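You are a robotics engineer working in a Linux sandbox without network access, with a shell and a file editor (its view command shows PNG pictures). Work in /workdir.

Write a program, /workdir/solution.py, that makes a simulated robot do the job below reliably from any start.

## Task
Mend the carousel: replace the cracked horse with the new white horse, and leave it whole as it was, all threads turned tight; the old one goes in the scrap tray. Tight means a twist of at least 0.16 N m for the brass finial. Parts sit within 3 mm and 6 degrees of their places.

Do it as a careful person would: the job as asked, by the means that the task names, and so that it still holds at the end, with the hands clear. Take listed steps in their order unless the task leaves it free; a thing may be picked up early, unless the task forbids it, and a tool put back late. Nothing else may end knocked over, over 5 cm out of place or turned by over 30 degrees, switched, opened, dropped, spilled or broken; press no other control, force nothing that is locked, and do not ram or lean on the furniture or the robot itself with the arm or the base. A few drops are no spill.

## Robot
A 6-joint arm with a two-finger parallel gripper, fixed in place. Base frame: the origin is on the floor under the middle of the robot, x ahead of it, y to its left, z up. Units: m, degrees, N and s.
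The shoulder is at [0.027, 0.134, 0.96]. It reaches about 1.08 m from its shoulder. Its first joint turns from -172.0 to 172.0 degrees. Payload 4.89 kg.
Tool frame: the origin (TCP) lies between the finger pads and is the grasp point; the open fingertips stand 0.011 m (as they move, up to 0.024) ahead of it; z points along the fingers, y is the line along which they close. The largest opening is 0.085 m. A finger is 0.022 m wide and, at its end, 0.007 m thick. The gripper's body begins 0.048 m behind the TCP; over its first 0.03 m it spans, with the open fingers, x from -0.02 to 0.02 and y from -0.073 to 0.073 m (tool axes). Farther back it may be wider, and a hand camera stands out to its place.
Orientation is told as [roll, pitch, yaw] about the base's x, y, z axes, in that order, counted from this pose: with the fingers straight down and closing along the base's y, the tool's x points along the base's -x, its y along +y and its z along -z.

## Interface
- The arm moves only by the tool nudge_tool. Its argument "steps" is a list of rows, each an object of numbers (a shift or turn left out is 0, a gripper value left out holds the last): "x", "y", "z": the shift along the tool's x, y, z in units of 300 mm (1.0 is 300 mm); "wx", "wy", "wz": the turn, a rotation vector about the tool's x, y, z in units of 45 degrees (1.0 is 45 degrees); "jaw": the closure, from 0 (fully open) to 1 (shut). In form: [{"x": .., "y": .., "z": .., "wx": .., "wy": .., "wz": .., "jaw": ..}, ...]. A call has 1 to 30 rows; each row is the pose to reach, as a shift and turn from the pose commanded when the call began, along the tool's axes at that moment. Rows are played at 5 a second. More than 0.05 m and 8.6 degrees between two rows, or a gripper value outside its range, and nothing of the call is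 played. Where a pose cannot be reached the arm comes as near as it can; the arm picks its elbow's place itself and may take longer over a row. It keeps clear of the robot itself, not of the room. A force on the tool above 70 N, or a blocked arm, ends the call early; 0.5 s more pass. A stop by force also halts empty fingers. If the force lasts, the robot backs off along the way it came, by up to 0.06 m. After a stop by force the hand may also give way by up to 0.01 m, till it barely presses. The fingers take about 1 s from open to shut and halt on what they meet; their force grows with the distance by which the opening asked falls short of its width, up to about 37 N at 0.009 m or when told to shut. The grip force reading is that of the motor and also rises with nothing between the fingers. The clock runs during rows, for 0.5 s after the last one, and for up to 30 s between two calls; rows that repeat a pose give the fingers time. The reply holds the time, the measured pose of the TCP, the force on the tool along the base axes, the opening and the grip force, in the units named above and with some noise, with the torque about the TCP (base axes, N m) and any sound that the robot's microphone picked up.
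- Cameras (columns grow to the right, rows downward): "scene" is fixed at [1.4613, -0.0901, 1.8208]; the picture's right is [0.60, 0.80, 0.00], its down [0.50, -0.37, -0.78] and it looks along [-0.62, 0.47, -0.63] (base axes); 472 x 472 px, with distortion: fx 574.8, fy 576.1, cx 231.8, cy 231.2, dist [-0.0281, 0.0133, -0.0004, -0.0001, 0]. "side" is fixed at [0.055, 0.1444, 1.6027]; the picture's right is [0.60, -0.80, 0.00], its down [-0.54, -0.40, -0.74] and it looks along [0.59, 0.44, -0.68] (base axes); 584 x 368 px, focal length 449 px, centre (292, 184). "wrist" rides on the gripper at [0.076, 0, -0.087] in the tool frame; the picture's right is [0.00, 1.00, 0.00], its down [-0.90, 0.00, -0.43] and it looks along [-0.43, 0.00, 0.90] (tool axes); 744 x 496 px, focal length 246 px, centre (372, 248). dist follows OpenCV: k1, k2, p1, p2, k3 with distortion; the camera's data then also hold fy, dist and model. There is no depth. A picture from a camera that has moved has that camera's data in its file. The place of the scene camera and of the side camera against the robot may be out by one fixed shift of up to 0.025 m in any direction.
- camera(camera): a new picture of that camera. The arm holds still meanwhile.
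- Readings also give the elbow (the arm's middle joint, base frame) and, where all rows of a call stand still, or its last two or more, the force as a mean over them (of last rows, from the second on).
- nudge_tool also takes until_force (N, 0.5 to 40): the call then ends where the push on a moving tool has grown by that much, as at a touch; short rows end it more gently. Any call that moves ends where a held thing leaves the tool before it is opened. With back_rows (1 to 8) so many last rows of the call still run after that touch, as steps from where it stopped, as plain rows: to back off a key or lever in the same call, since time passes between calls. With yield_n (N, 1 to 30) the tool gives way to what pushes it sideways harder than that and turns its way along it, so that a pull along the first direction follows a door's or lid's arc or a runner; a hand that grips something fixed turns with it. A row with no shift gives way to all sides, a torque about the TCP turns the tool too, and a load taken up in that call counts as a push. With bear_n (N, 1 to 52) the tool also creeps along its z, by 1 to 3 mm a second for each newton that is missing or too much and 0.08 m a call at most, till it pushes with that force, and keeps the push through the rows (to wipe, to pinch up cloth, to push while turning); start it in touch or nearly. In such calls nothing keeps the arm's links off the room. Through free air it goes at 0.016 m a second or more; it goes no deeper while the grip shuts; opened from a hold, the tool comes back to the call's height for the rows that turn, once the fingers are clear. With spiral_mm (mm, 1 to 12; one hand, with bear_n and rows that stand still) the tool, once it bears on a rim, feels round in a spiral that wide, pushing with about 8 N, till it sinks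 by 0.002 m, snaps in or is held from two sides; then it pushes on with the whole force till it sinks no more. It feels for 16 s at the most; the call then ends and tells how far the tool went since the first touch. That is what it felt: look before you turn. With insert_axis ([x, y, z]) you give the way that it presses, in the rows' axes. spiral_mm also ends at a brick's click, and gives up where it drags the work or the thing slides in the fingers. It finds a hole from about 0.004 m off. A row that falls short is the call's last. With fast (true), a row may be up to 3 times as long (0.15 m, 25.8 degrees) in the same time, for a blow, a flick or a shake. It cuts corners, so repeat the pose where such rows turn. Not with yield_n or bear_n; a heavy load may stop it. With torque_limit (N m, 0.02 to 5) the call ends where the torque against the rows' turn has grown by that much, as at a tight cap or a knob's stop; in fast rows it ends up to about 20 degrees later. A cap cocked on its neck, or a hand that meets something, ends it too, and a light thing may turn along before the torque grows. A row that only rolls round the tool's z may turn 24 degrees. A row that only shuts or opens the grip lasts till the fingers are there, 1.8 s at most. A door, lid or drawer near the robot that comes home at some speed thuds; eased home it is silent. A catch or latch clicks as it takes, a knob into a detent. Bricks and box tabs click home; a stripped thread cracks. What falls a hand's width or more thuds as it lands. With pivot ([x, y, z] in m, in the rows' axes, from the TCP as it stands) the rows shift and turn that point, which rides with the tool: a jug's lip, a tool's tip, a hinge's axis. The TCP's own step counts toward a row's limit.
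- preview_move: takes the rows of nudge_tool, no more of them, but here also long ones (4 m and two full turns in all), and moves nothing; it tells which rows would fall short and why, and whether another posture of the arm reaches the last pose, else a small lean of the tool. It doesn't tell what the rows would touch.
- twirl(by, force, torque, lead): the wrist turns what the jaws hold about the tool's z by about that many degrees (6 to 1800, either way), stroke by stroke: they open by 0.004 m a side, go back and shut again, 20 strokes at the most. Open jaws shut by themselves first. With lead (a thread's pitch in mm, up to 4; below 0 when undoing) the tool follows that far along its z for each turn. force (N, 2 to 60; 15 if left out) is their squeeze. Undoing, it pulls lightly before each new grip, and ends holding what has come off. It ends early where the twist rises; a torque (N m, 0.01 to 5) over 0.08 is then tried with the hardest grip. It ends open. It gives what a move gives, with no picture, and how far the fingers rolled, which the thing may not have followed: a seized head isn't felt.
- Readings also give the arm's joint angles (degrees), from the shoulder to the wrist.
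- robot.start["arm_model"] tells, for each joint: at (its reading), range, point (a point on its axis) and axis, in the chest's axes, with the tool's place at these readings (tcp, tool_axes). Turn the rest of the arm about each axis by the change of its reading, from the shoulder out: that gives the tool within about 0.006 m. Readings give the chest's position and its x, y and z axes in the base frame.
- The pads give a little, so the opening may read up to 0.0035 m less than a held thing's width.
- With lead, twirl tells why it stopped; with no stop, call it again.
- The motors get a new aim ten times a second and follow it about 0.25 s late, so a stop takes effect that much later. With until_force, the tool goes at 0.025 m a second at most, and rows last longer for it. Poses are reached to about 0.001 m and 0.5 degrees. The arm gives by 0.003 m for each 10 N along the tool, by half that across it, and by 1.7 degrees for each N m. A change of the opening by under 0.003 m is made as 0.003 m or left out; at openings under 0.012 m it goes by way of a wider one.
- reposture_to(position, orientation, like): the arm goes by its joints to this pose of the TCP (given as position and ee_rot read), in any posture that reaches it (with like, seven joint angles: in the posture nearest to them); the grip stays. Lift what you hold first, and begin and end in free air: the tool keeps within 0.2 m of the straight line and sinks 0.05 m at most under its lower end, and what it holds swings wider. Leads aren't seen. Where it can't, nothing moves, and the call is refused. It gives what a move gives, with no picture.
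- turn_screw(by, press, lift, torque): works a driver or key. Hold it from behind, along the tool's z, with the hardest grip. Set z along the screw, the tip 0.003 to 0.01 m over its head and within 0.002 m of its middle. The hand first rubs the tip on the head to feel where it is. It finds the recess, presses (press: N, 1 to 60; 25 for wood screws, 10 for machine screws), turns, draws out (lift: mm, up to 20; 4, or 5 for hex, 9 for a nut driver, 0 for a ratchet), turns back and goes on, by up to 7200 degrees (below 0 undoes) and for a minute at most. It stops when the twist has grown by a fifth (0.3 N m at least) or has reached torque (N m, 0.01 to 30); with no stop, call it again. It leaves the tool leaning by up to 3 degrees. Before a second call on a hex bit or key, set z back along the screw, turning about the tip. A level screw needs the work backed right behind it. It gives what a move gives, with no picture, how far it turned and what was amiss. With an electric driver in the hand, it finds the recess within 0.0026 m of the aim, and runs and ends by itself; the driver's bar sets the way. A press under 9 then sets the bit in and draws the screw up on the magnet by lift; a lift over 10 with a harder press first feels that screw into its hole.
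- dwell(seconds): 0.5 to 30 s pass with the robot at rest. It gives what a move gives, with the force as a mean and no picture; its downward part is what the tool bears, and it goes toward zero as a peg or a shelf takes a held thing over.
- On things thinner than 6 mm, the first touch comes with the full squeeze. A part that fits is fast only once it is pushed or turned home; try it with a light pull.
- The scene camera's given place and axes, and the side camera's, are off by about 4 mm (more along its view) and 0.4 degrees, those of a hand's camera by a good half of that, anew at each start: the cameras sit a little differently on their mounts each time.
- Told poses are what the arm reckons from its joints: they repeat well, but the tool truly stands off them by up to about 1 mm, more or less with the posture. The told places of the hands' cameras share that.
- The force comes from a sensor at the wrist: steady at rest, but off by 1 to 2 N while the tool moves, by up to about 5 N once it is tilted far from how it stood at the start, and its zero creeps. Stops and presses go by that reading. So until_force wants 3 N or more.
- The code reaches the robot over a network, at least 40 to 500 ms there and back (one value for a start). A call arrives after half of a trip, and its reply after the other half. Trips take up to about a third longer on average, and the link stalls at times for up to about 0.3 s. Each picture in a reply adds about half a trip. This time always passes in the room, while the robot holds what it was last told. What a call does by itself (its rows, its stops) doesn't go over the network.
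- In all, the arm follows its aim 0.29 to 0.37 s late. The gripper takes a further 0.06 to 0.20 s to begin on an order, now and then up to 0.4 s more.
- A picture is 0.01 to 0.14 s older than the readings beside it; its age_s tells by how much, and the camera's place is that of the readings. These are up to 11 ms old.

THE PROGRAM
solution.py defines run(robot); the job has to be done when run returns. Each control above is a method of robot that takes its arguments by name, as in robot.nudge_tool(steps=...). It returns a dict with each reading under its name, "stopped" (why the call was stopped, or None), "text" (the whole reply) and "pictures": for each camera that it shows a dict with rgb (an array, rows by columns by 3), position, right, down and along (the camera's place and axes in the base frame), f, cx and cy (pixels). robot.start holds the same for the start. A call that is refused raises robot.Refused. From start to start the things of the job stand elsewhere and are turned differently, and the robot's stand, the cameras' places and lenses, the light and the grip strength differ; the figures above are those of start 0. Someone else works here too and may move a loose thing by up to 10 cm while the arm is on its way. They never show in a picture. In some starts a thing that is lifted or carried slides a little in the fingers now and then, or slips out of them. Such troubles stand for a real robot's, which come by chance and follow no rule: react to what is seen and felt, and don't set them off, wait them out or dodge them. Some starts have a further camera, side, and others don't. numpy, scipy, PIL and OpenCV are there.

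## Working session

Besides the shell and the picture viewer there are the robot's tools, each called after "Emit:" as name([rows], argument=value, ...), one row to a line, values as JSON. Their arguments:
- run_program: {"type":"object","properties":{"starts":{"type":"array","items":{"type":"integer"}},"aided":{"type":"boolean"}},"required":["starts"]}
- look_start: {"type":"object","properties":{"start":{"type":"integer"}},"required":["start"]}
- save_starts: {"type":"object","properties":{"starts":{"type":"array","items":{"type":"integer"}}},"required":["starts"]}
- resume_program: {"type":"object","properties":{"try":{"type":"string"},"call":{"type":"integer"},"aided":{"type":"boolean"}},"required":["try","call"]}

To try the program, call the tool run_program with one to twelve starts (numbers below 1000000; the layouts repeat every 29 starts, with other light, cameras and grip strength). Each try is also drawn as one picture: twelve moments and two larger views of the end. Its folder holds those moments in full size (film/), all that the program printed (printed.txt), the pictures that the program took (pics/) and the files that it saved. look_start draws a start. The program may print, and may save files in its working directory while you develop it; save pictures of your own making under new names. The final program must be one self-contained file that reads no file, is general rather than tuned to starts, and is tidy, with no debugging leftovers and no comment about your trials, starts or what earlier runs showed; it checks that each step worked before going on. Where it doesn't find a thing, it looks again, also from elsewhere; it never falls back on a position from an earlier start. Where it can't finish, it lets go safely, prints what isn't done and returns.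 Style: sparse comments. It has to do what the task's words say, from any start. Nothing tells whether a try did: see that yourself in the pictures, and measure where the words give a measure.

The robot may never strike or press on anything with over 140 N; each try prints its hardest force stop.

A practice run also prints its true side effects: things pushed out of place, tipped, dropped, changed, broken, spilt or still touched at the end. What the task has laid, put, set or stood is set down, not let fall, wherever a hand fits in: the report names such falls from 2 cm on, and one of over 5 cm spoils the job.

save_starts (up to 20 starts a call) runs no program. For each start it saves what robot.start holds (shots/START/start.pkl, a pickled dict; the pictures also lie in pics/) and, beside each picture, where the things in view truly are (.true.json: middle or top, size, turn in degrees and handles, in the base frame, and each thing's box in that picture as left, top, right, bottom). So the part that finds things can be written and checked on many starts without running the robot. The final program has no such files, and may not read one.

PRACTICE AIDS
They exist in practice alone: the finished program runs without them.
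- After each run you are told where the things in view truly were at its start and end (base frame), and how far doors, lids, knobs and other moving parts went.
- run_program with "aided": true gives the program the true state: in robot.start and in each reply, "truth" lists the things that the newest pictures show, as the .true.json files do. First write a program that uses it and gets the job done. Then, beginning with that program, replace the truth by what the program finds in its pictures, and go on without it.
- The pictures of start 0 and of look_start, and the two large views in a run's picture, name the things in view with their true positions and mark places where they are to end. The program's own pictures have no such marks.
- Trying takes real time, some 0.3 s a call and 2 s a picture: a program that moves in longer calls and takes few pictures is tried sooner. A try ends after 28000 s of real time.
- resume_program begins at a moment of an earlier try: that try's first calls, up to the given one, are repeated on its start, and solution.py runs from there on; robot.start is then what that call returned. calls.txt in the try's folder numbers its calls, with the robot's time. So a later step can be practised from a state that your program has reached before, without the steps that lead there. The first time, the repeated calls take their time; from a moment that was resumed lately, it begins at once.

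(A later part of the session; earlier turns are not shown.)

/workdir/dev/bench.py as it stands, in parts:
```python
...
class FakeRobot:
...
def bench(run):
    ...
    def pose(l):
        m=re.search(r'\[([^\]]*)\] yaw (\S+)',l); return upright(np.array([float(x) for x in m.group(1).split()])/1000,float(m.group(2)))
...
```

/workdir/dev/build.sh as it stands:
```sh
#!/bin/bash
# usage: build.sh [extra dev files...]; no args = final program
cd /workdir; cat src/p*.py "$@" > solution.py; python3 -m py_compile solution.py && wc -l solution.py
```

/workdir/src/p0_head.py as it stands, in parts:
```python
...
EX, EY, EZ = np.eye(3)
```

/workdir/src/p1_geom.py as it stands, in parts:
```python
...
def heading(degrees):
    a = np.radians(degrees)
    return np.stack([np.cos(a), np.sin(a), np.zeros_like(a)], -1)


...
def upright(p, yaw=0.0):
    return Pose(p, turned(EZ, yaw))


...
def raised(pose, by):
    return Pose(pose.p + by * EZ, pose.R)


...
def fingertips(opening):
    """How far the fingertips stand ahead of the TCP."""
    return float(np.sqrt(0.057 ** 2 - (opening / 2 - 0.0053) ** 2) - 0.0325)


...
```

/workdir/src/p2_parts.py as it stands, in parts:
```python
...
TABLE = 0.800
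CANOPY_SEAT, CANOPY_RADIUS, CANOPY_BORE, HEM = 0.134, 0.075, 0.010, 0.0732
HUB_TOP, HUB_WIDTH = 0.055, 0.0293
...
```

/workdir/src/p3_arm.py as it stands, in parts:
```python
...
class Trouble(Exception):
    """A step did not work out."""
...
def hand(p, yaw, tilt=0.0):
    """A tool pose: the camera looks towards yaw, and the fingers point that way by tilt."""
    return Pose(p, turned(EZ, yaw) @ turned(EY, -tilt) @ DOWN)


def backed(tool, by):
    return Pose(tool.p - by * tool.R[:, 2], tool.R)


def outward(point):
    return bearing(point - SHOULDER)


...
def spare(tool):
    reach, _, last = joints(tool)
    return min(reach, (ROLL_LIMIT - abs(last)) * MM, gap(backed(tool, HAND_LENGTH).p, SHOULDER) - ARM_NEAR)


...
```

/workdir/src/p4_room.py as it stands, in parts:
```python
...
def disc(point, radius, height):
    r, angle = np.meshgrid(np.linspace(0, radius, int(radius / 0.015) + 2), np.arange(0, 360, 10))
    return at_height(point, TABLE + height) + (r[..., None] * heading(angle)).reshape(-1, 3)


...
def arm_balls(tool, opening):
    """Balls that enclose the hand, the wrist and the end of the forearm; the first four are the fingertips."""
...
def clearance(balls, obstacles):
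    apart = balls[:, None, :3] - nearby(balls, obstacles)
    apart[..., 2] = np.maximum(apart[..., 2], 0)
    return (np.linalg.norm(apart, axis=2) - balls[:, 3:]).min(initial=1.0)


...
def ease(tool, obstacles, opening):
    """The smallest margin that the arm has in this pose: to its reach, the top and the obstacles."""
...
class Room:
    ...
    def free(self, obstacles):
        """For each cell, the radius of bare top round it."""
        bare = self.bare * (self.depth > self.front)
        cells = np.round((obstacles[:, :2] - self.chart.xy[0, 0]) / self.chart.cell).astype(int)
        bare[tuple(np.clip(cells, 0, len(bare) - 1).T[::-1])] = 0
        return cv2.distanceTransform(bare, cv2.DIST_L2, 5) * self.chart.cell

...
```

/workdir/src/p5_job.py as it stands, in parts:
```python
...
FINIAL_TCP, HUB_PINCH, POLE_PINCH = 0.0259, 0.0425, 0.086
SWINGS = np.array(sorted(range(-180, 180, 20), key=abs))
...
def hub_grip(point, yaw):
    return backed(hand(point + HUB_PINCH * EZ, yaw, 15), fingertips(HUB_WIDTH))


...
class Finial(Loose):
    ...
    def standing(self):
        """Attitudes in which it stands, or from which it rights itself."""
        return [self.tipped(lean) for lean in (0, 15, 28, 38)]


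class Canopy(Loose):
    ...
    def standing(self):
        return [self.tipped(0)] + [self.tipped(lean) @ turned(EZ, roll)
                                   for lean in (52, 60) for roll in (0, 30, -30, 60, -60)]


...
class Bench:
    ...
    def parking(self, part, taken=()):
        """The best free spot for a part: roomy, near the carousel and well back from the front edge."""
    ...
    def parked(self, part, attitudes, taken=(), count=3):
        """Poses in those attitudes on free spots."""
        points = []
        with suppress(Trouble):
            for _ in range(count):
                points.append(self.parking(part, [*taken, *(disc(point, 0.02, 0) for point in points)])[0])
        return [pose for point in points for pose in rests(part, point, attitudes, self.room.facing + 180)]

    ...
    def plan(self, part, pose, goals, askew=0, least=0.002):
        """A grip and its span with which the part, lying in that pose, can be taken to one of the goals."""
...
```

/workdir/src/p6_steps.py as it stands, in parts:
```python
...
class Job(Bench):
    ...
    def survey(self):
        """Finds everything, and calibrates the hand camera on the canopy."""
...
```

```bash
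cd /workdir && python3 - <<'EOF'
from dev.ed import sub
sub(5,'''def hub_grip(point, yaw):
    return backed(hand(point + HUB_PINCH * EZ, yaw, 15), fingertips(HUB_WIDTH))
''','''def hub_grip(point, yaw, tilt=15):
    """The fingertips stay just above the roof."""
    pinch = point + (HUB_FOOT + 0.011 * np.sin(np.radians(abs(tilt)))) * EZ
    pinch += 0.0002 * (tilt - np.clip(tilt, -15, 15)) * heading(yaw)
    return backed(hand(pinch, yaw, tilt), fingertips(HUB_WIDTH))
''')
sub(5,"FINIAL_TCP, HUB_PINCH, POLE_PINCH = 0.0259, 0.0425, 0.086","FINIAL_TCP, HUB_FOOT, POLE_PINCH = 0.0259, 0.0397, 0.086")
sub(5,'''        grips = ([hub_grip(0 * EZ, yaw) for yaw in SWINGS], self.width), (rim, 0.013), (hem, 0.003)
''','''        hub = [hub_grip(0 * EZ, yaw, tilt) for tilt in (15, 30, -30, 45, -45, -58) for yaw in SWINGS]
        grips = (hub, self.width), (rim, 0.013), (hem, 0.003)
''')
sub(6,'''        canopy = self.canopy

        def grip():
            grips = [hub_grip(canopy.pose.p, outward(canopy.pose.p) + swing) for swing in (0, 30, -30, 60, -60)]
            obstacles = self.obstacles(canopy, 'rod')
            return max(grips, key=lambda tool: min(ease(tool, obstacles, 0.045), 0.005))
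''','''        canopy = self.canopy

        def grip():
            grips = [hub_grip(canopy.pose.p, outward(canopy.pose.p) + swing) for swing in (0, 30, -30, 60, -60)]
            obstacles = self.obstacles(canopy, 'rod')
            best = max(grips, key=lambda tool: min(ease(tool, obstacles, 0.045), 0.005))
            if canopy.pose.p[2] < TABLE + 0.05 and ease(best, obstacles, 0.045) < 0:
                canopy.fallen = True
                raise Trouble('the canopy stands in an awkward place')
            return best
''')
EOF
cat > dev/shove.py <<'EOF'
from dev.bench import *
import os,sys,time
rng=np.random.default_rng(1); seen=set(); tot={}
runs=sorted((os.path.basename(d) for d in glob.glob('runs/02[5-8]_*')),reverse=True)
for run in runs:
    lay=int(run.split('start')[1])%29
    if lay in seen or lay%2!=int(sys.argv[1]): continue
    try: j=bench(run)
    except Exception as e: continue
    seen.add(lay)
    c=j.parking(j.canopy)[0]; f=j.parking(j.finial,[disc(c,CANOPY_RADIUS,0)])[0]
    j.finial.pose=upright(f); c=j.parking(j.canopy)[0]
    out=''
    for part,home in ((j.canopy,c),(j.finial,f)):
        j.canopy.pose=upright(c) if part is j.canopy else upright(j.centre+CANOPY_SEAT*EZ); j.finial.pose=upright(f)
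        ob=j.obstacles(part); fr=j.room.free(ob)
        out+=' %s %s '%(part.name,np.round(home[:2]*1000))
        for a in range(-60,61,30):
          for r in (0.05,0.095):
            p=home+r*heading(a); cell=np.round((p[:2]-j.room.chart.xy[0,0])/0.005).astype(int)
            if fr[cell[1],cell[0]]<(0.07 if part is j.canopy else 0.012): out+='_'; continue
            part.pose=upright(p)
            if any(ease(part.grip(p,outward(p)+s),ob,0.045)>0.002 for s in (0,30,-30)): k='.'
            else:
                goals=j.parked(part,part.standing())
                k='p' if j.plan(part,part.pose,goals) else 'q' if any(j.plan(part,part.pose,goals,ak,l) for l in (0.002,-0.006) for ak in part.askews) else 'X'
            out+=k; tot[part.name,k]=tot.get((part.name,k),0)+1
    print(lay,out,flush=True)
print(tot)
EOF
(python3 -m dev.shove 0 > /tmp/s0 2>&1 & python3 -m dev.shove 1 > /tmp/s1 2>&1; wait); cat /tmp/s0 /tmp/s1
```

```text
0  canopy [417. 755.] __________ finial [507. 545.] ......qqq_
24  canopy [505. 800.] ____...___ finial [400. 755.] __._...p.q
22  canopy [459. 748.] ____._.___ finial [534. 508.] ._..pqq_q_
20  canopy [240. 845.] ______.___ finial [495. 650.] ..p_p_q_qX
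16  canopy [567. 781.] ____.Xp_p_ finial [447. 751.] __.p...p.q
6  canopy [375. 754.] __._._.___ finial [510. 529.] .pp_p_qXq_
28  canopy [502. 681.] ____._.___ finial [382. 651.] __.q.....q
26  canopy [374. 848.] ____...___ finial [254. 803.] __._.....q
14  canopy [452. 784.] __._...___ finial [332. 754.] __.......q
12  canopy [335. 743.] ______.___ finial [560. 518.] ._p_p_pXqX
10  canopy [395. 834.] ____...___ finial [275. 804.] __.q.....q
8  canopy [344. 691.] ______.___ finial [569. 496.] ..p_p_.qqX
4  canopy [466. 801.] ____._.___ finial [346. 801.] .q....qqqX
2  canopy [502. 699.] ____..____ finial [382. 669.] ._.q...qqq
{('finial', '.'): 61, ('finial', 'q'): 29, ('canopy', '.'): 28, ('finial', 'p'): 14, ('finial', 'X'): 6, ('canopy', 'X'): 1, ('canopy', 'p'): 2}
23  canopy [346. 757.] ____._____ finial [496. 517.] ._....qqq_
13  canopy [459. 542.] __._._.___ finial [294. 722.] ._q_q_q_qX
9  canopy [382. 900.] __._ppp___ finial [157. 660.] .__q____p_
27  canopy [369. 794.] ____._.___ finial [249. 764.] __.......X
25  canopy [422. 744.] __________ finial [542. 744.] XXXXXXXXXX
21  canopy [388. 755.] __________ finial [628. 530.] ..pqp_qXq_
19  canopy [481. 693.] ______.___ finial [751. 498.] ppp_p_pXqq
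17  canopy [397. 787.] ______.___ finial [517. 757.] qXXXX_XXXX
15  canopy [360. 730.] ____..._._ finial [240. 715.] __...p...q
11  canopy [382. 788.] ____._.___ finial [262. 758.] __.......q
7  canopy [525. 775.] ____..._._ finial [405. 760.] .q.....p.q
5  canopy [374. 740.] ______.___ finial [494. 725.] XXX_X_XXXX
3  canopy [470. 829.] ____.qp_p_ finial [350. 799.] __.p...p.q
1  canopy [334. 738.] ______.___ finial [424. 498.] ._....qqq_
{('canopy', '.'): 22, ('finial', '.'): 46, ('finial', 'q'): 22, ('finial', 'X'): 30, ('canopy', 'p'): 5, ('finial', 'p'): 12, ('canopy', 'q'): 1}
```

```bash
cd /workdir && python3 - <<'EOF'
from dev.ed import sub
sub(5,'''                if min(0.025, margin) - cost > best:
                    tool = part.grip(point, outward(point) + swing)
                    space = min(0.025, margin, ease(tool, obstacles, part.width + 0.016))
''','''                if min(ROOMY, margin) - cost > best:
                    tool = part.grip(point, outward(point) + swing)
                    space = min(ROOMY, margin, spare(raised(tool, 0.04)),
                                clearance(arm_balls(tool, part.width + 0.016), obstacles))
''')
sub(4,"TALL = 0.27","TALL, ROOMY = 0.27, 0.04")
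sub(4,"(balls[:, :3] - balls[:, 3:]).min(0) - 0.03, (balls[:, :2] + balls[:, 3:]).max(0) + 0.03","(balls[:, :3] - balls[:, 3:]).min(0) - ROOMY, (balls[:, :2] + balls[:, 3:]).max(0) + ROOMY")
EOF
cat dev/lib.py | head -12; cat > dev/shove.py <<'EOF'
from dev.bench import *
import os,sys,time
G=Job.survey.__globals__
seen=set(); tot={}
G['ROOMY']=float(sys.argv[1])
runs=sorted((os.path.basename(d) for d in glob.glob('runs/02[5-8]_*')),reverse=True)
for run in runs:
    lay=int(run.split('start')[1])%29
    if lay in seen: continue
    try: j=bench(run)
    except Exception as e: continue
    seen.add(lay); t=time.time()
    c=j.parking(j.canopy)[0]; f=j.parking(j.finial,[disc(c,CANOPY_RADIUS,0)])[0]
    j.finial.pose=upright(f); c=j.parking(j.canopy)[0]
    out='%.1fs ctr %s front %.0f'%(time.time()-t,np.round(j.centre[:2]*1000),1000*j.room.front)
    for part,home in ((j.canopy,c),(j.finial,f)):
        j.canopy.pose=upright(c) if part is j.canopy else upright(j.centre+CANOPY_SEAT*EZ); j.finial.pose=upright(f)
        ob=j.obstacles(part); fr=j.room.free(ob); goals=None
        out+=' %s %s '%(part.name[0],np.round(home[:2]*1000))
        for a in range(0,360,45):
          for r in (0.05,0.085):
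            p=home+r*heading(a); cell=np.round((p[:2]-j.room.chart.xy[0,0])/0.005).astype(int)
            if fr[cell[1],cell[0]]<(0.07 if part is j.canopy else 0.03): out+='_'; continue
            part.pose=upright(p)
            if any(ease(part.grip(p,outward(p)+s),ob,0.045)>0.002 for s in (0,30,-30)): k='.'
            else:
                goals=goals or j.parked(part,part.standing())
                k='p' if j.plan(part,part.pose,goals) else 'q' if any(j.plan(part,part.pose,goals,ak,l) for l in (0.002,-0.006) for ak in part.askews) else 'X'
            out+=k; tot[part.name,k]=tot.get((part.name,k),0)+1
    print('%2d'%lay,out,flush=True)
print(sorted(tot.items()))
EOF
(python3 -m dev.shove 0.016 > /tmp/s0 2>&1 & python3 -m dev.shove 0.04 > /tmp/s1 2>&1; wait); tail -1 /tmp/s0;  sort -n /tmp/s1
```

```text
import pickle, glob, json, sys, os
_src = ''.join(open(f).read() for f in sorted(glob.glob('/workdir/src/p*.py')))
exec(compile(_src, 'solution', 'exec'))
from dev.mont import mont
def ld(run, n): return pickle.load(open(f'/workdir/runs/{run}/{n}.pkl', 'rb'))
def view(run, n, mount=None):
    d = ld(run, n); v = View(d['pic'], d['width'], mount, d.get('balance', 1.0)); v.raw = d['pic']['rgb']; v.name = n; v.d = d; return v
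def draw(v, model, pose, s=3, size=None, reach=2, flip=True):
    rows = model(pose.inv()(v.eye)); P, tgt, nrm, ok, vis = find_edges(v, rows, pose, reach)
    uv = v.project(P); miss = np.abs(((tgt - uv) * nrm).sum(1))
    c = (uv.min(0) + uv.max(0)) / 2; h = size / 2 if size else (uv.max(0) - uv.min(0)).max() / 2 + 10
    if not size: s = 240 / h
[(('canopy', '.'), 77), (('canopy', 'X'), 1), (('canopy', 'p'), 11), (('canopy', 'q'), 1), (('finial', '.'), 123), (('finial', 'X'), 20), (('finial', 'p'), 56), (('finial', 'q'), 68)]
 0 0.3s ctr [572. 685.] front 435 c [417. 755.] ________..._____ f [522. 515.] ...qp_._._._._._
[(('canopy', '.'), 90), (('canopy', 'p'), 11), (('canopy', 'q'), 1), (('finial', '.'), 127), (('finial', 'X'), 11), (('finial', 'p'), 55), (('finial', 'q'), 84)]
 1 0.6s ctr [474. 638.] front 433 c [334. 738.] ________..______ f [529. 483.] ._.qq_q_..______
 2 1.4s ctr [566. 539.] front 384 c [502. 699.] ..______._______ f [367. 684.] ..qqq_qqppp___._
 3 0.5s ctr [535. 654.] front 529 c [470. 829.] .pp___._._______ f [320. 829.] ..qqqq.qpp.___._
 4 1.4s ctr [561. 641.] front 481 c [466. 801.] ._______________ f [346. 801.] ..qXq_qqppp_._..
 5 0.3s ctr [469. 580.] front 430 c [374. 740.] ._______..______ f [749. 515.] .ppqq_p_q_..._._
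 6 0.8s ctr [560. 669.] front 429 c [375. 754.] ._______pp____._ f [765. 499.] .ppqqq.qq_.___._
 7 0.8s ctr [590. 600.] front 480 c [525. 775.] ...___._._______ f [390. 775.] ...qqq.q.p____._
 8 0.2s ctr [514. 636.] front 379 c [344. 691.] __.___._.p______ f [464. 466.] ..pqp_.___._._._
 9 2.2s ctr [522. 710.] front 580 c [382. 900.] pp______..______ f [142. 645.] ____p_p_...___._
10 0.8s ctr [475. 674.] front 534 c [395. 834.] ...___._._______ f [260. 819.] ...qqq.qpp____._
11 0.8s ctr [477. 628.] front 478 c [382. 788.] ._.___._._______ f [247. 788.] ..qqq_qqppp_._._
12 0.7s ctr [475. 643.] front 433 c [335. 743.] ________..______ f [545. 503.] p_.qq_q_...___._
13 0.6s ctr [449. 727.] front 437 c [474. 542.] ._.___._._.___._ f [264. 722.] q_.qqq.qpp.___._
14 1.7s ctr [517. 594.] front 479 c [452. 784.] ...___._._____._ f [317. 784.] ..qqq_qqppq___._
15 0.3s ctr [424. 555.] front 430 c [360. 730.] ...___._._______ f [210. 730.] ...qqq.qppq___._
16 0.9s ctr [617. 606.] front 481 c [567. 781.] .qp___._._______ f [432. 766.] ...q.q.qpp____._
17 0.9s ctr [462. 596.] front 483 c [397. 787.] ...___._._______ f [262. 772.] ...qqX.qpp______
19 0.8s ctr [621. 593.] front 376 c [481. 693.] ________..______ f [721. 453.] p_.ppqp_...___._
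20 0.6s ctr [395. 760.] front 532 c [240. 845.] ________..______ f [480. 605.] ._.p.qp_...___._
21 0.9s ctr [513. 625.] front 430 c [388. 755.] ________..._____ f [598. 485.] ._.qq_q_..______
22 1.6s ctr [614. 633.] front 433 c [459. 748.] ._______.p______ f [699. 493.] p_q_q_q_...___._
23 1.9s ctr [560. 657.] front 433 c [346. 757.] ._______pp______ f [511. 502.] ..q_p_.___.___._
24 1.5s ctr [600. 625.] front 480 c [505. 800.] ..______..______ f [250. 545.] ____p_p_...___._
25 1.3s ctr [517. 599.] front 434 c [422. 744.] __.___._..______ f [542. 744.] XXXXX_XXqp____XX
26 1.0s ctr [469. 673.] front 533 c [374. 848.] ..______._______ f [254. 803.] .....qpppp______
27 1.7s ctr [464. 634.] front 484 c [369. 794.] ._______________ f [249. 764.] ...q.qpqpp______
28 0.9s ctr [537. 506.] front 381 c [502. 681.] ...___._._______ f [367. 681.] ..qqq_qqpp____._
```

```bash
cd /workdir && python3 - <<'EOF'
from dev.ed import sub
sub(5,'''                if min(ROOMY, margin) - cost > best:
                    tool = part.grip(point, outward(point) + swing)
                    space = min(ROOMY, margin, spare(raised(tool, 0.04)),
                                clearance(arm_balls(tool, part.width + 0.016), obstacles))
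''','''                if min(0.025, margin) - cost > best:
                    tool = part.grip(point, outward(point) + swing)
                    space = min(0.025, margin, ease(tool, obstacles, part.width + 0.016))
''')
sub(4,"TALL, ROOMY = 0.27, 0.04","TALL = 0.27")
sub(4,"(balls[:, :3] - balls[:, 3:]).min(0) - ROOMY, (balls[:, :2] + balls[:, 3:]).max(0) + ROOMY","(balls[:, :3] - balls[:, 3:]).min(0) - 0.03, (balls[:, :2] + balls[:, 3:]).max(0) + 0.03")
EOF
cat dev/inject.py; cat dev/mkplan.sh; dev/build.sh dev/hook.py; grep -n "Could not\|regrip.*MATCH" runs/028_start7[18]/printed.txt | head; sed -n 196,262p runs/028_start71/printed.txt | grep -v "^LOOK\|^SPOT" | cut -c1-190 | head -50
```

```text
# ======== dev: injected drops
import random as _random
_plan = {}      # part name -> list of row counts (None = no drop), one entry per lift
_left = [None, None]
_play = Arm.play
_rng = _random.Random()
def _play2(self, moves, opening=None, **options):
    job = _job[0]; who = _who()
    part = job.held if job else None
    free = part is not None and not (part is job.finial and job.threaded) and not any(k in who for k in ('roll', 'pull_test', 'jaws', 'regrip', 'release', 'grip.', 'touch', 'settle'))
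    if part is None: _left[:] = None, None
    if free and _left[1] is not part:
        plan = _plan.get(part.name) or [None]
        _left[:] = plan.pop(0), part
    if free and _left[0] is not None:
        if _left[0] >= len(moves) - 1: _left[0] -= len(moves) - 1
        else:
            k = _left[0]; _left[0] = None
            scale = np.repeat([0.3, 45.0], 3)
            rows = [dict(zip(('x', 'y', 'z', 'wx', 'wy', 'wz'), (m / scale).tolist())) for m in moves[:k + 3]]
            for r in rows[k:]: r['jaw'] = 1 - (self.width + 0.005) / FULL_OPENING
            r = self.robot.nudge_tool(steps=rows); _calls[0] += 1
            print('INJECT', part.name, 'row', k, 'of', len(moves), who, r['position'], r['text'].count('thud'))
            r = self.robot.nudge_tool(steps=[{'jaw': 1.0}])
            r['stopped'] = 'injected: the held thing left the tool'
            self.note(r); return True
    return _play(self, moves, opening, **options)
Arm.play = _play2
#!/bin/bash
# usage: mkplan.sh seed "python dict expr using r(a,b)"
cat > /workdir/dev/plan.py <<F

_run1 = run
def run(robot):
    _rng.seed(str(robot.start['position']) + str(robot.start['pictures']['scene']['position']) + '$1')
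    r = _rng.randint
    _plan.update($2)
    print('PLAN', _plan)
    _run1(robot)
F
/workdir/dev/build.sh dev/hook.py dev/inject.py dev/plan.py
2015 solution.py
runs/028_start78/printed.txt:236:Could not screw the finial tight: stopped in row 4: the held thing left the tool; the commanded pose is now the measured one.
MATCH new horse [442.4 676.9 840.1] yaw -7.5 lean 0.5 sup 0.84 guess [442.2 676.5 840.5] yaw -7.3 lean 0.0 sup -1.00  TRUE [0.443, 0.677, 0.891] yaw -8.0 tilt 0 z [0.841, 0.942]
  #146 254.3 close_canopy.take_canopy.search.travel.go [0.3922, 0.6202, 1.17] [0.0, 0.1, 82.1] F[-0.64, -0.43, 1.02] T-0.02 w0.0851 g0 q6 -31  
  #148 258.6 close_canopy.take_canopy.sight.travel.go [0.4504, 0.5294, 0.8994] [0.2, -15.2, 53.6] F[-0.5, 0.3, 0.7] T-0.02 w0.0451 g0 q6 -13  
  #150 259.9 close_canopy.take_canopy.grip.settle.go [0.4503, 0.5308, 0.8938] [0.2, -15.2, 53.6] F[-0.2, -0.3, 0.5] T0.02 w0.0451 g0 q6 -13  
  #151 261.0 close_canopy.take_canopy.grip.settle.go [0.4503, 0.5308, 0.8939] [0.2, -15.2, 53.6] F[0.1, -0.5, 0.4] T0.03 w0.0451 g0 q6 -13  
  #152 262.2 close_canopy.take_canopy.grip.settle.go [0.4503, 0.5308, 0.8938] [0.2, -15.2, 53.6] F[0.1, 0.2, 0.6] T0.02 w0.0451 g0 q6 -13  
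  #153 264.3 close_canopy.take_canopy.grip.touch [0.4554, 0.5362, 0.865] [-0.3, -15.0, 53.7] F[-1.1, -0.1, 0.7] T-0.01 w0.0451 g0 q6 -12  
  #154 265.7 close_canopy.take_canopy.grip.jaws [0.4553, 0.5361, 0.865] [-0.3, -15.0, 53.7] F[-0.83, -0.45, 0.81] T0.03 w0.0297 g34 q6 -12  
  #155 267.2 close_canopy.take_canopy.go [0.4554, 0.5362, 0.8853] [-0.3, -15.0, 53.7] F[-1.4, 0.2, -1.3] T-0.05 w0.0297 g34 q6 -12  
HAND canopy [459.6 541.1 819.9] yaw -46.1 lean 0.1 sup 0.74 moved [ 0.7 -0.5  0.1]  TRUE [0.459, 0.541, 0.848] yaw -16.0 tilt 0 z [0.821, 0.876]
  #157 271.9 close_canopy.carry.go [0.4458, 0.721, 1.0721] [0.1, -14.8, 62.2] F[-0.28, -0.47, -1.43] T0.01 w0.0297 g34 q6 -10  
HAND canopy [ 448.5  726.5 1007. ] yaw -37.6 lean 0.4 sup 0.79 moved [-0.2  0.   0.3]  TRUE [0.449, 0.727, 1.035] yaw -8.0 tilt 0 z [1.007, 1.063]
  #159 273.5 close_canopy.seat.settle.go [0.4458, 0.721, 1.0556] [-0.1, -15.2, 62.8] F[0.0, -0.4, -1.5] T0.04 w0.0297 g34 q6 -11  
  #160 274.7 close_canopy.seat.settle.go [0.4458, 0.721, 1.0553] [-0.1, -15.2, 62.8] F[0.0, -0.4, -2.0] T0.04 w0.0297 g34 q6 -11  
  #161 275.8 close_canopy.seat.settle.go [0.4459, 0.7203, 1.0551] [-0.4, -15.0, 62.5] F[0.2, -0.1, -1.6] T0.02 w0.0297 g33 q6 -10  
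  #162 276.9 close_canopy.seat.feel [0.4459, 0.7203, 1.0551] [-0.3, -15.0, 62.5] F[0.0, -0.02, -1.54] T0.01 w0.0297 g34 q6 -10  
  #163 279.7 close_canopy.seat.touch [0.4459, 0.7201, 1.0384] [-0.3, -15.1, 62.5] F[-0.1, 0.1, 0.9] T0.00 w0.0297 g34 q6 -10 stopped in row 11: TOUCH 
  #164 280.8 close_canopy.seat.feel [0.4459, 0.7201, 1.0384] [-0.3, -15.1, 62.5] F[-0.44, -0.12, 0.73] T0.00 w0.0297 g34 q6 -10  
HAND canopy [449.2 725.7 973.3] yaw -37.4 lean 0.0 sup 0.78 moved [ 0.1 -0.1 -0.1]  TRUE [0.449, 0.726, 1.001] yaw -7.0 tilt 0 z [0.974, 1.029]
  #166 282.2 close_canopy.seat.go [0.4443, 0.7204, 1.0393] [-0.4, -15.0, 62.5] F[-0.1, 0.2, -1.2] T0.00 w0.0297 g34 q6 -10  
  #167 283.3 close_canopy.seat.touch [0.4445, 0.7206, 1.0387] [-0.4, -15.1, 62.5] F[-0.2, -0.2, 0.8] T0.00 w0.0297 g34 q6 -10 stopped in row 3: TOUCH 
  #168 284.4 close_canopy.seat.feel [0.4445, 0.7206, 1.0387] [-0.4, -15.1, 62.5] F[-0.17, -0.08, 0.92] T0.01 w0.0297 g34 q6 -10  
HAND canopy [448.  726.  973.3] yaw -37.5 lean 0.1 sup 0.77 moved [ 0.1 -0.1 -0.3]  TRUE [0.448, 0.726, 1.001] yaw -7.0 tilt 0 z [0.974, 1.029]
  #170 285.8 close_canopy.seat.go [0.4448, 0.7208, 1.039] [-0.2, -14.6, 63.0] F[0.3, 0.2, -1.1] T0.00 w0.0297 g34 q6 -11  
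  #171 287.0 close_canopy.seat.touch [0.4446, 0.7206, 1.0387] [-0.2, -14.7, 63.0] F[0.1, 0.2, 0.6] T-0.01 w0.0297 g33 q6 -11 stopped in row 3: TOUCH 
  #172 288.1 close_canopy.seat.feel [0.4446, 0.7206, 1.0387] [-0.2, -14.7, 63.0] F[-0.1, 0.0, 0.67] T-0.01 w0.0297 g34 q6 -11  
HAND canopy [447.7 725.9 973.5] yaw -37.0 lean 0.0 sup 0.79 moved [0.1 0.1 0.3]  TRUE [0.448, 0.726, 1.002] yaw -7.0 tilt 0 z [0.974, 1.029]
  #174 289.5 close_canopy.seat.go [0.4442, 0.7208, 1.0387] [-0.4, -14.8, 62.4] F[2.6, 0.2, -1.2] T-0.01 w0.0297 g34 q6 -10  
  #175 290.7 close_canopy.seat.touch [0.4441, 0.7206, 1.0387] [-0.4, -15.0, 62.5] F[0.3, -0.3, 0.9] T-0.01 w0.0297 g34 q6 -10 stopped in row 3: TOUCH 
  #176 291.7 close_canopy.seat.feel [0.4441, 0.7206, 1.0387] [-0.4, -15.0, 62.5] F[-0.07, -0.03, 0.92] T0.00 w0.0297 g34 q6 -10  
HAND canopy [448.  726.1 973.5] yaw -37.7 lean 0.5 sup 0.76 moved [ 0.4  0.1 -0. ]  TRUE [0.447, 0.726, 1.001] yaw -8.0 tilt 0 z [0.973, 1.03]
  #178 293.1 close_canopy.seat.go [0.4443, 0.7204, 1.0387] [0.0, -14.7, 62.9] F[3.0, 0.4, -1.8] T-0.02 w0.0297 g34 q6 -11  
  #179 294.4 close_canopy.seat.go [0.4427, 0.7207, 1.0587] [0.3, -14.6, 62.9] F[-0.2, 0.5, -1.8] T-0.03 w0.0297 g34 q6 -11  
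HAND canopy [446.3 726.9 993.5] yaw -37.7 lean 1.3 sup 0.76 moved [ 0.6  0.7 -0. ]  TRUE [0.446, 0.727, 1.021] yaw -8.0 tilt 1 z [0.992, 1.051]
  #181 296.1 close_canopy.seat.settle.go [0.4455, 0.7207, 1.0562] [0.3, -13.1, 63.3] F[0.3, -1.0, -1.5] T0.02 w0.0297 g34 q6 -12  
  #182 297.2 close_canopy.seat.settle.go [0.4456, 0.7207, 1.0563] [0.3, -13.1, 63.3] F[0.2, -0.9, -1.1] T0.02 w0.0297 g34 q6 -12  
  #183 298.4 close_canopy.seat.settle.go [0.445, 0.7213, 1.0556] [0.3, -13.1, 63.3] F[-0.4, -0.1, -2.0] T0.00 w0.0297 g33 q6 -12  
  #184 299.4 close_canopy.seat.feel [0.445, 0.7214, 1.0555] [0.3, -13.1, 63.3] F[-0.28, -0.41, -1.77] T0.00 w0.0297 g34 q6 -11  
  #185 306.2 close_canopy.seat.touch [0.4457, 0.7217, 0.9989] [0.3, -13.1, 63.3] F[-0.3, -0.3, -1.1] T0.01 w0.0297 g34 q6 -12  
  #186 307.3 close_canopy.seat.touch [0.4456, 0.7217, 0.9989] [0.3, -13.1, 63.3] F[-0.1, 0.0, 0.8] T0.02 w0.0297 g34 q6 -12 stopped in row 3: TOUCH 
  #187 308.4 close_canopy.seat.feel [0.4456, 0.7217, 0.9989] [0.3, -13.1, 63.3] F[-0.49, -0.22, 0.79] T0.02 w0.0297 g34 q6 -12  
  #188 309.7 close_canopy.release.jaws [0.4457, 0.7217, 0.9989] [0.3, -13.1, 63.3] F[-0.44, -0.38, 0.7] T0.00 w0.0441 g0 q6 -12  
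  #189 311.1 close_canopy.release.go [0.4427, 0.7153, 1.028] [0.3, -13.1, 63.3] F[-0.4, -0.2, -0.6] T-0.02 w0.0441 g0 q6 -12  
  #191 314.7 screw_on.take_finial.stand.locate.close_ups.travel.go [0.2878, 0.7032, 0.9188] [0.3, -10.1, 71.9] F[-0.1, 0.2, 1.0] T0.01 w0.0441 g0 q6 -11  
  #193 319.6 screw_on.take_finial.stand.locate.close_ups.travel.go [0.2742, 0.7167, 0.9179] [0.1, -10.1, 12.2] F[0.2, 0.0, 0.6] T0.01 w0.0441 g0 q6 53  
  #195 326.1 screw_on.take_finial.stand.locate.close_ups.travel.go [0.3064, 0.706, 0.9178] [0.0, -9.9, 132.2] F[-0.6, 0.4, 1.0] T0.01 w0.0441 g0 q6 -75  
SIGHTINGS finial ['v47', 'v48', 'v49'] near [293. 721. 810.] 0.69 [293. 721. 815.] lean 3 course -96 | 0.66 [293. 721. 815.] lean 3 course -98  TRUE [0.293, 0.721, 0.815] yaw 22.0 tilt 0 z [
```

Emit:
run_program(starts=[67,59,60,61,62,63,65,66,68,69,70], aided=true)

```text
start 67: the program ran to its end; ended at 549 s after 246 calls; force stops 0; side effects: none; picture: runs/029_start67/film.png
truly, at the start (base frame, m): carousel base middle [0.522, 0.709, 0.899], turned 23.0 degrees; white horse middle [0.74, 0.655, 0.855], turned -22.0 degrees; white horse middle [0.568, 0.73, 0.891], turned 113.0 degrees; white horse middle [0.502, 0.755, 0.891], turned -157.0 degrees; white horse middle [0.476, 0.689, 0.891], turned -67.0 degrees; striped canopy middle [0.522, 0.709, 0.961], turned 23.0 degrees; brass finial middle [0.522, 0.709, 1.004], turned 23.0 degrees; cracked horse middle [0.542, 0.664, 0.891], turned 23.0 degrees; scrap tray top [0.305, 0.715, 0.804], turned 0.0 degrees
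truly, at the end (base frame, m): carousel base middle [0.523, 0.709, 0.899], turned 22.0 degrees; white horse middle [0.543, 0.664, 0.891], turned 21.0 degrees; white horse middle [0.568, 0.729, 0.891], turned 112.0 degrees; white horse middle [0.503, 0.755, 0.891], turned -158.0 degrees; white horse middle [0.477, 0.689, 0.891], turned -68.0 degrees; striped canopy middle [0.523, 0.709, 0.961], turned 22.0 degrees; brass finial middle [0.523, 0.709, 1.004], turned 66.0 degrees; cracked horse middle [0.311, 0.723, 0.811], turned 124.0 degrees; scrap tray top [0.305, 0.715, 0.804], turned 0.0 degrees; scrap tray middle [0.305, 0.715, 0.817], turned 0.0 degrees
truly, parts that move: top wrapping sideboard drawer slides from 0 (shut) to 308 (open) mm: 0 at the start, 0 to 0 on the way, 0 at the end
                                                                                                                                                                                                                                                                                                                                                                                                                                                                                                                                                                                                                                                                                                                                                                                                                                                                                                                                                                                                                                                                                                                                                                                                                                                                                                                                                                                                                                                                                                                                                                                                                                                     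                                                                                                                                                                                                                                                                                                                                                                                                                                                                                                                                                                                                                                                                                                                                                                                                                                                                                                                                             .

start 59: the program ran to its end; ended at 488 s after 236 calls; force stops 0; side effects: none; picture: runs/029_start59/film.png
truly, at the start (base frame, m): carousel base middle [0.474, 0.638, 0.899], turned 10.0 degrees; white horse middle [0.664, 0.503, 0.855], turned 13.0 degrees; white horse middle [0.523, 0.647, 0.891], turned 100.0 degrees; white horse middle [0.465, 0.687, 0.891], turned -170.0 degrees; white horse middle [0.425, 0.629, 0.891], turned -80.0 degrees; striped canopy middle [0.474, 0.638, 0.961], turned 10.0 degrees; brass finial middle [0.474, 0.638, 1.004], turned 10.0 degrees; cracked horse middle [0.483, 0.589, 0.891], turned 10.0 degrees; scrap tray top [0.255, 0.565, 0.804], turned 0.0 degrees
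truly, at the end (base frame, m): carousel base middle [0.474, 0.638, 0.899], turned 10.0 degrees; white horse middle [0.484, 0.588, 0.891], turned 9.0 degrees; white horse middle [0.523, 0.647, 0.891], turned 100.0 degrees; white horse middle [0.465, 0.687, 0.891], turned -170.0 degrees; white horse middle [0.425, 0.628, 0.891], turned -80.0 degrees; striped canopy middle [0.475, 0.637, 0.961], turned 10.0 degrees; brass finial middle [0.474, 0.638, 1.004], turned 51.0 degrees; cracked horse middle [0.253, 0.557, 0.811], turned -29.0 degrees; scrap tray top [0.255, 0.565, 0.804], turned 0.0 degrees; scrap tray middle [0.255, 0.565, 0.817], turned 0.0 degrees; wooden block middle [0.663, 0.503, 0.808], turned 13.0 degrees
truly, parts that move: top wrapping sideboard drawer slides from 0 (shut) to 308 (open) mm: 0 at the start, 0 to 0 on the way, 0 at the end; middle wrapping sideboard drawer slides from 0 (shut) to 308 (open) mm: 0 at the start, 0 to 0 on the way, 0 at the end
                                                                                                                                                                                                                                                                                                                                                                                                                                                                                                                                                                                                                                                                                                                                                                                                                                                                                                                                                                                                                                                                                                                                                                                                                                                                                                                                                                                                                                                             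                                                                                                                                                                                                                                                                                                                                                                                                                                                                                                                                                                                                                                                                                                                                                                                                                                                                                                                                                                                                                                                                                                                                     .

start 60: the program ran to its end; ended at 483 s after 238 calls; force stops 0; side effects: none; picture: runs/029_start60/film.png
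truly, at the start (base frame, m): carousel base middle [0.567, 0.539, 0.899], turned 7.0 degrees; white horse middle [0.731, 0.474, 0.855], turned 33.0 degrees; white horse middle [0.616, 0.546, 0.891], turned 97.0 degrees; white horse middle [0.56, 0.589, 0.891], turned -173.0 degrees; white horse middle [0.517, 0.532, 0.891], turned -83.0 degrees; striped canopy middle [0.567, 0.539, 0.961], turned 7.0 degrees; brass finial middle [0.567, 0.539, 1.004], turned 7.0 degrees; cracked horse middle [0.574, 0.49, 0.891], turned 7.0 degrees; scrap tray top [0.355, 0.515, 0.804], turned 0.0 degrees
truly, at the end (base frame, m): carousel base middle [0.567, 0.539, 0.899], turned 7.0 degrees; white horse middle [0.574, 0.489, 0.891], turned 7.0 degrees; white horse middle [0.616, 0.546, 0.891], turned 97.0 degrees; white horse middle [0.56, 0.589, 0.891], turned -173.0 degrees; striped canopy middle [0.567, 0.539, 0.961], turned 7.0 degrees; brass finial middle [0.567, 0.539, 1.004], turned 69.0 degrees; cracked horse middle [0.35, 0.509, 0.811], turned -31.0 degrees; scrap tray top [0.355, 0.515, 0.804], turned 0.0 degrees; scrap tray middle [0.355, 0.515, 0.817], turned 0.0 degrees; wooden block middle [0.73, 0.473, 0.808], turned 33.0 degrees
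truly, parts that move: top wrapping sideboard drawer slides from 0 (shut) to 308 (open) mm: 0 at the start, 0 to 0 on the way, 0 at the end; middle wrapping sideboard drawer slides from 0 (shut) to 308 (open) mm: 0 at the start, 0 to 0 on the way, 0 at the end
                                                                                                                                                                                                                                                                                                                                                                                                                                                                                                                                                                                                                                                                                                                                                                                                                                                                                                                                                                                                                                                                                                                                                                                                                                                                                                                                                                                                                                                                                                                                                                                                                                                                                                                                                                                                                                                                                                                                                                                                                                                                                                                                                                                                                          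                                                                                                                                                                                                                                                                                                                                                                        .

start 61: the program ran to its end; ended at 567 s after 273 calls; force stops 0; side effects: none; picture: runs/029_start61/film.png
truly, at the start (base frame, m): carousel base middle [0.535, 0.653, 0.899], turned -1.0 degrees; white horse middle [0.747, 0.613, 0.855], turned -30.0 degrees; white horse middle [0.585, 0.653, 0.891], turned 89.0 degrees; white horse middle [0.535, 0.703, 0.891], turned 179.0 degrees; white horse middle [0.485, 0.653, 0.891], turned -91.0 degrees; striped canopy middle [0.535, 0.653, 0.961], turned -1.0 degrees; brass finial middle [0.535, 0.653, 1.004], turned -1.0 degrees; cracked horse middle [0.535, 0.603, 0.891], turned -1.0 degrees; scrap tray top [0.305, 0.665, 0.804], turned 0.0 degrees
truly, at the end (base frame, m): carousel base middle [0.536, 0.654, 0.899], turned -1.0 degrees; white horse middle [0.535, 0.604, 0.891], turned -1.0 degrees; white horse middle [0.586, 0.654, 0.891], turned 89.0 degrees; white horse middle [0.536, 0.704, 0.891], turned 179.0 degrees; white horse middle [0.486, 0.654, 0.891], turned -91.0 degrees; striped canopy middle [0.536, 0.654, 0.961], turned -1.0 degrees; brass finial middle [0.536, 0.654, 1.004], turned 62.0 degrees; cracked horse middle [0.299, 0.669, 0.811], turned -120.0 degrees; scrap tray top [0.305, 0.665, 0.804], turned 0.0 degrees; scrap tray middle [0.305, 0.665, 0.817], turned 0.0 degrees
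truly, parts that move: top wrapping sideboard drawer slides from 0 (shut) to 308 (open) mm: 0 at the start, 0 to 0 on the way, 0 at the end; middle wrapping sideboard drawer slides from 0 (shut) to 308 (open) mm: 0 at the start, 0 to 0 on the way, 0 at the end
                                                                                                                                                                                                                                                                                                                                                                                                                                                                                                                                                                                                                                                                                                                                                                                                                                                                                                                                                                                                                                                                                                                                                                                                                                                                                                                                                                                                                                                                                                                                                                                                                                                                                                                                                                                                                                                                                                                                                                                                                                                                                                                                                                                                                          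                                                                                                                                                                                                                                                                                                                                                                        .

start 62: the program ran to its end; ended at 443 s after 240 calls; force stops 0; side effects: none; picture: runs/029_start62/film.png
truly, at the start (base frame, m): carousel base middle [0.56, 0.641, 0.899], turned -15.0 degrees; white horse middle [0.738, 0.576, 0.855], turned -24.0 degrees; white horse middle [0.609, 0.629, 0.891], turned 75.0 degrees; white horse middle [0.512, 0.653, 0.891], turned -105.0 degrees; striped canopy middle [0.56, 0.641, 0.961], turned -15.0 degrees; brass finial middle [0.56, 0.641, 1.004], turned -15.0 degrees; cracked horse middle [0.549, 0.592, 0.891], turned -15.0 degrees; scrap tray top [0.355, 0.615, 0.804], turned 0.0 degrees
truly, at the end (base frame, m): carousel base middle [0.56, 0.641, 0.899], turned -15.0 degrees; white horse middle [0.548, 0.592, 0.891], turned -15.0 degrees; white horse middle [0.608, 0.629, 0.891], turned 75.0 degrees; striped canopy middle [0.559, 0.641, 0.961], turned -15.0 degrees; brass finial middle [0.56, 0.641, 1.004], turned 57.0 degrees; cracked horse middle [0.349, 0.611, 0.811], turned -51.0 degrees; scrap tray top [0.355, 0.615, 0.804], turned 0.0 degrees; scrap tray middle [0.355, 0.615, 0.817], turned 0.0 degrees; wooden block middle [0.737, 0.576, 0.808], turned -24.0 degrees
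truly, parts that move: top wrapping sideboard drawer slides from 0 (shut) to 308 (open) mm: 0 at the start, 0 to 0 on the way, 0 at the end; middle wrapping sideboard drawer slides from 0 (shut) to 308 (open) mm: 0 at the start, 0 to 0 on the way, 0 at the end
                                                                                                                                                                                                                                                                                                                                                                                                                                                                                                                                                                                                                                                                                                                                                                                                                                                                                                                                                                                                                                                                                                                                                                                                                                                                                                                                                                                                                                                                                                                                                                                                                                                                                                                                                                                                                                                                                                                                                                                                                                                                                                                                                                                                                          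                                                                                                                                                                                                                                                                                                                                                                        .

start 63: the program ran to its end; ended at 438 s after 241 calls; force stops 0; side effects: none; picture: runs/029_start63/film.png
truly, at the start (base frame, m): carousel base middle [0.47, 0.58, 0.899], turned 9.0 degrees; white horse middle [0.62, 0.541, 0.855], turned -11.0 degrees; white horse middle [0.519, 0.588, 0.891], turned 99.0 degrees; white horse middle [0.461, 0.629, 0.891], turned -171.0 degrees; white horse middle [0.421, 0.571, 0.891], turned -81.0 degrees; striped canopy middle [0.47, 0.58, 0.961], turned 9.0 degrees; brass finial middle [0.47, 0.58, 1.004], turned 9.0 degrees; cracked horse middle [0.479, 0.53, 0.891], turned 9.0 degrees; scrap tray top [0.255, 0.565, 0.804], turned 0.0 degrees
truly, at the end (base frame, m): carousel base middle [0.469, 0.58, 0.899], turned 9.0 degrees; white horse middle [0.478, 0.531, 0.891], turned 9.0 degrees; white horse middle [0.519, 0.589, 0.891], turned 99.0 degrees; white horse middle [0.46, 0.629, 0.891], turned -171.0 degrees; white horse middle [0.42, 0.571, 0.891], turned -81.0 degrees; striped canopy middle [0.469, 0.58, 0.961], turned 9.0 degrees; brass finial middle [0.469, 0.58, 1.004], turned 61.0 degrees; cracked horse middle [0.251, 0.558, 0.811], turned -30.0 degrees; scrap tray top [0.255, 0.565, 0.804], turned 0.0 degrees; scrap tray middle [0.255, 0.565, 0.817], turned 0.0 degrees; wooden block middle [0.619, 0.542, 0.808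], turned -11.0 degrees
truly, parts that move: top wrapping sideboard drawer slides from 0 (shut) to 308 (open) mm: 0 at the start, 0 to 0 on the way, 0 at the end; middle wrapping sideboard drawer slides from 0 (shut) to 308 (open) mm: 0 at the start, 0 to 0 on the way, 0 at the end
                                                                                                                                                                                                                                                                                                                                                                                                                                                                                                                                                                                                                                                                                                                                                                                                                                                                                                                                                                                                                                                                                                                                                                                                                                                                                                                                                                                                                                                                                                                                                                                                                                                                                                                                                                                                                                                                                                                                                                                                                                                                                                                                                                                                  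                                                                                                                                                                                                                                                                                                                                                                                                .

start 65: the program ran to its end; ended at 494 s after 246 calls; force stops 0; side effects: none; picture: runs/029_start65/film.png
truly, at the start (base frame, m): carousel base middle [0.59, 0.6, 0.899], turned 8.0 degrees; white horse middle [0.781, 0.551, 0.855], turned -25.0 degrees; white horse middle [0.639, 0.608, 0.891], turned 98.0 degrees; white horse middle [0.54, 0.592, 0.891], turned -82.0 degrees; striped canopy middle [0.59, 0.6, 0.961], turned 8.0 degrees; brass finial middle [0.59, 0.6, 1.004], turned 8.0 degrees; cracked horse middle [0.598, 0.55, 0.891], turned 8.0 degrees; scrap tray top [0.355, 0.615, 0.804], turned 0.0 degrees
truly, at the end (base frame, m): carousel base middle [0.59, 0.599, 0.899], turned 8.0 degrees; white horse middle [0.598, 0.55, 0.891], turned 8.0 degrees; white horse middle [0.639, 0.608, 0.891], turned 98.0 degrees; white horse middle [0.541, 0.591, 0.891], turned -82.0 degrees; striped canopy middle [0.589, 0.6, 0.961], turned 8.0 degrees; brass finial middle [0.59, 0.599, 1.004], turned 80.0 degrees; cracked horse middle [0.347, 0.612, 0.811], turned -71.0 degrees; scrap tray top [0.355, 0.615, 0.804], turned 0.0 degrees; scrap tray middle [0.355, 0.615, 0.817], turned 0.0 degrees
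truly, parts that move: top wrapping sideboard drawer slides from 0 (shut) to 308 (open) mm: 0 at the start, 0 to 0 on the way, 0 at the end; middle wrapping sideboard drawer slides from 0 (shut) to 308 (open) mm: 0 at the start, 0 to 0 on the way, 0 at the end
                                                                                                                                                                                                                                                                                                                                                                                                                                                                                                                                                                                                                                                                                                                                                                                                                                                                                                                                                                                                                                                                                                                                                                                                                                                                                                                                                                                                                                                                                                                                                                                                                                                                                                                                                                                                                                                                                                                                                                                                                                                                                                                                                                                                                          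                                                                                                                                                                                                                                                                                                                                                                        .

start 66: the program ran to its end; ended at 494 s after 245 calls; force stops 0; side effects: none; picture: runs/029_start66/film.png
truly, at the start (base frame, m): carousel base middle [0.513, 0.636, 0.899], turned -19.0 degrees; white horse middle [0.69, 0.474, 0.855], turned -3.0 degrees; white horse middle [0.561, 0.622, 0.891], turned 71.0 degrees; white horse middle [0.466, 0.651, 0.891], turned -109.0 degrees; striped canopy middle [0.513, 0.636, 0.961], turned -19.0 degrees; brass finial middle [0.513, 0.636, 1.004], turned -19.0 degrees; cracked horse middle [0.498, 0.589, 0.891], turned -19.0 degrees; scrap tray top [0.305, 0.515, 0.804], turned 0.0 degrees
truly, at the end (base frame, m): carousel base middle [0.513, 0.636, 0.899], turned -19.0 degrees; white horse middle [0.498, 0.588, 0.891], turned -19.0 degrees; white horse middle [0.561, 0.621, 0.891], turned 71.0 degrees; white horse middle [0.466, 0.651, 0.891], turned -109.0 degrees; striped canopy middle [0.513, 0.636, 0.961], turned -19.0 degrees; brass finial middle [0.513, 0.636, 1.004], turned 82.0 degrees; cracked horse middle [0.304, 0.508, 0.811], turned -16.0 degrees; scrap tray top [0.305, 0.515, 0.804], turned 0.0 degrees; scrap tray middle [0.305, 0.515, 0.817], turned 0.0 degrees; wooden block middle [0.689, 0.474, 0.808], turned -3.0 degrees
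truly, parts that move: top wrapping sideboard drawer slides from 0 (shut) to 308 (open) mm: 0 at the start, 0 to 0 on the way, 0 at the end
                                                                                                                                                                                                                                                                                                                                                                                                                                                                                                                                                                                                                                                                                                                                                                                                                                                                                                                                                                                                                                                                                                                                                                                                                                                                                                                                                                                                                                                                                                                                                                                                                                                                                                                                                                                                                                                                                                                                                                                                                                                                                                                                                                                                                                                                                                                                                   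                                                                                                                                                                                                                                               .

start 68: the program ran to its end; ended at 503 s after 239 calls; force stops 0; side effects: none; picture: runs/029_start68/film.png
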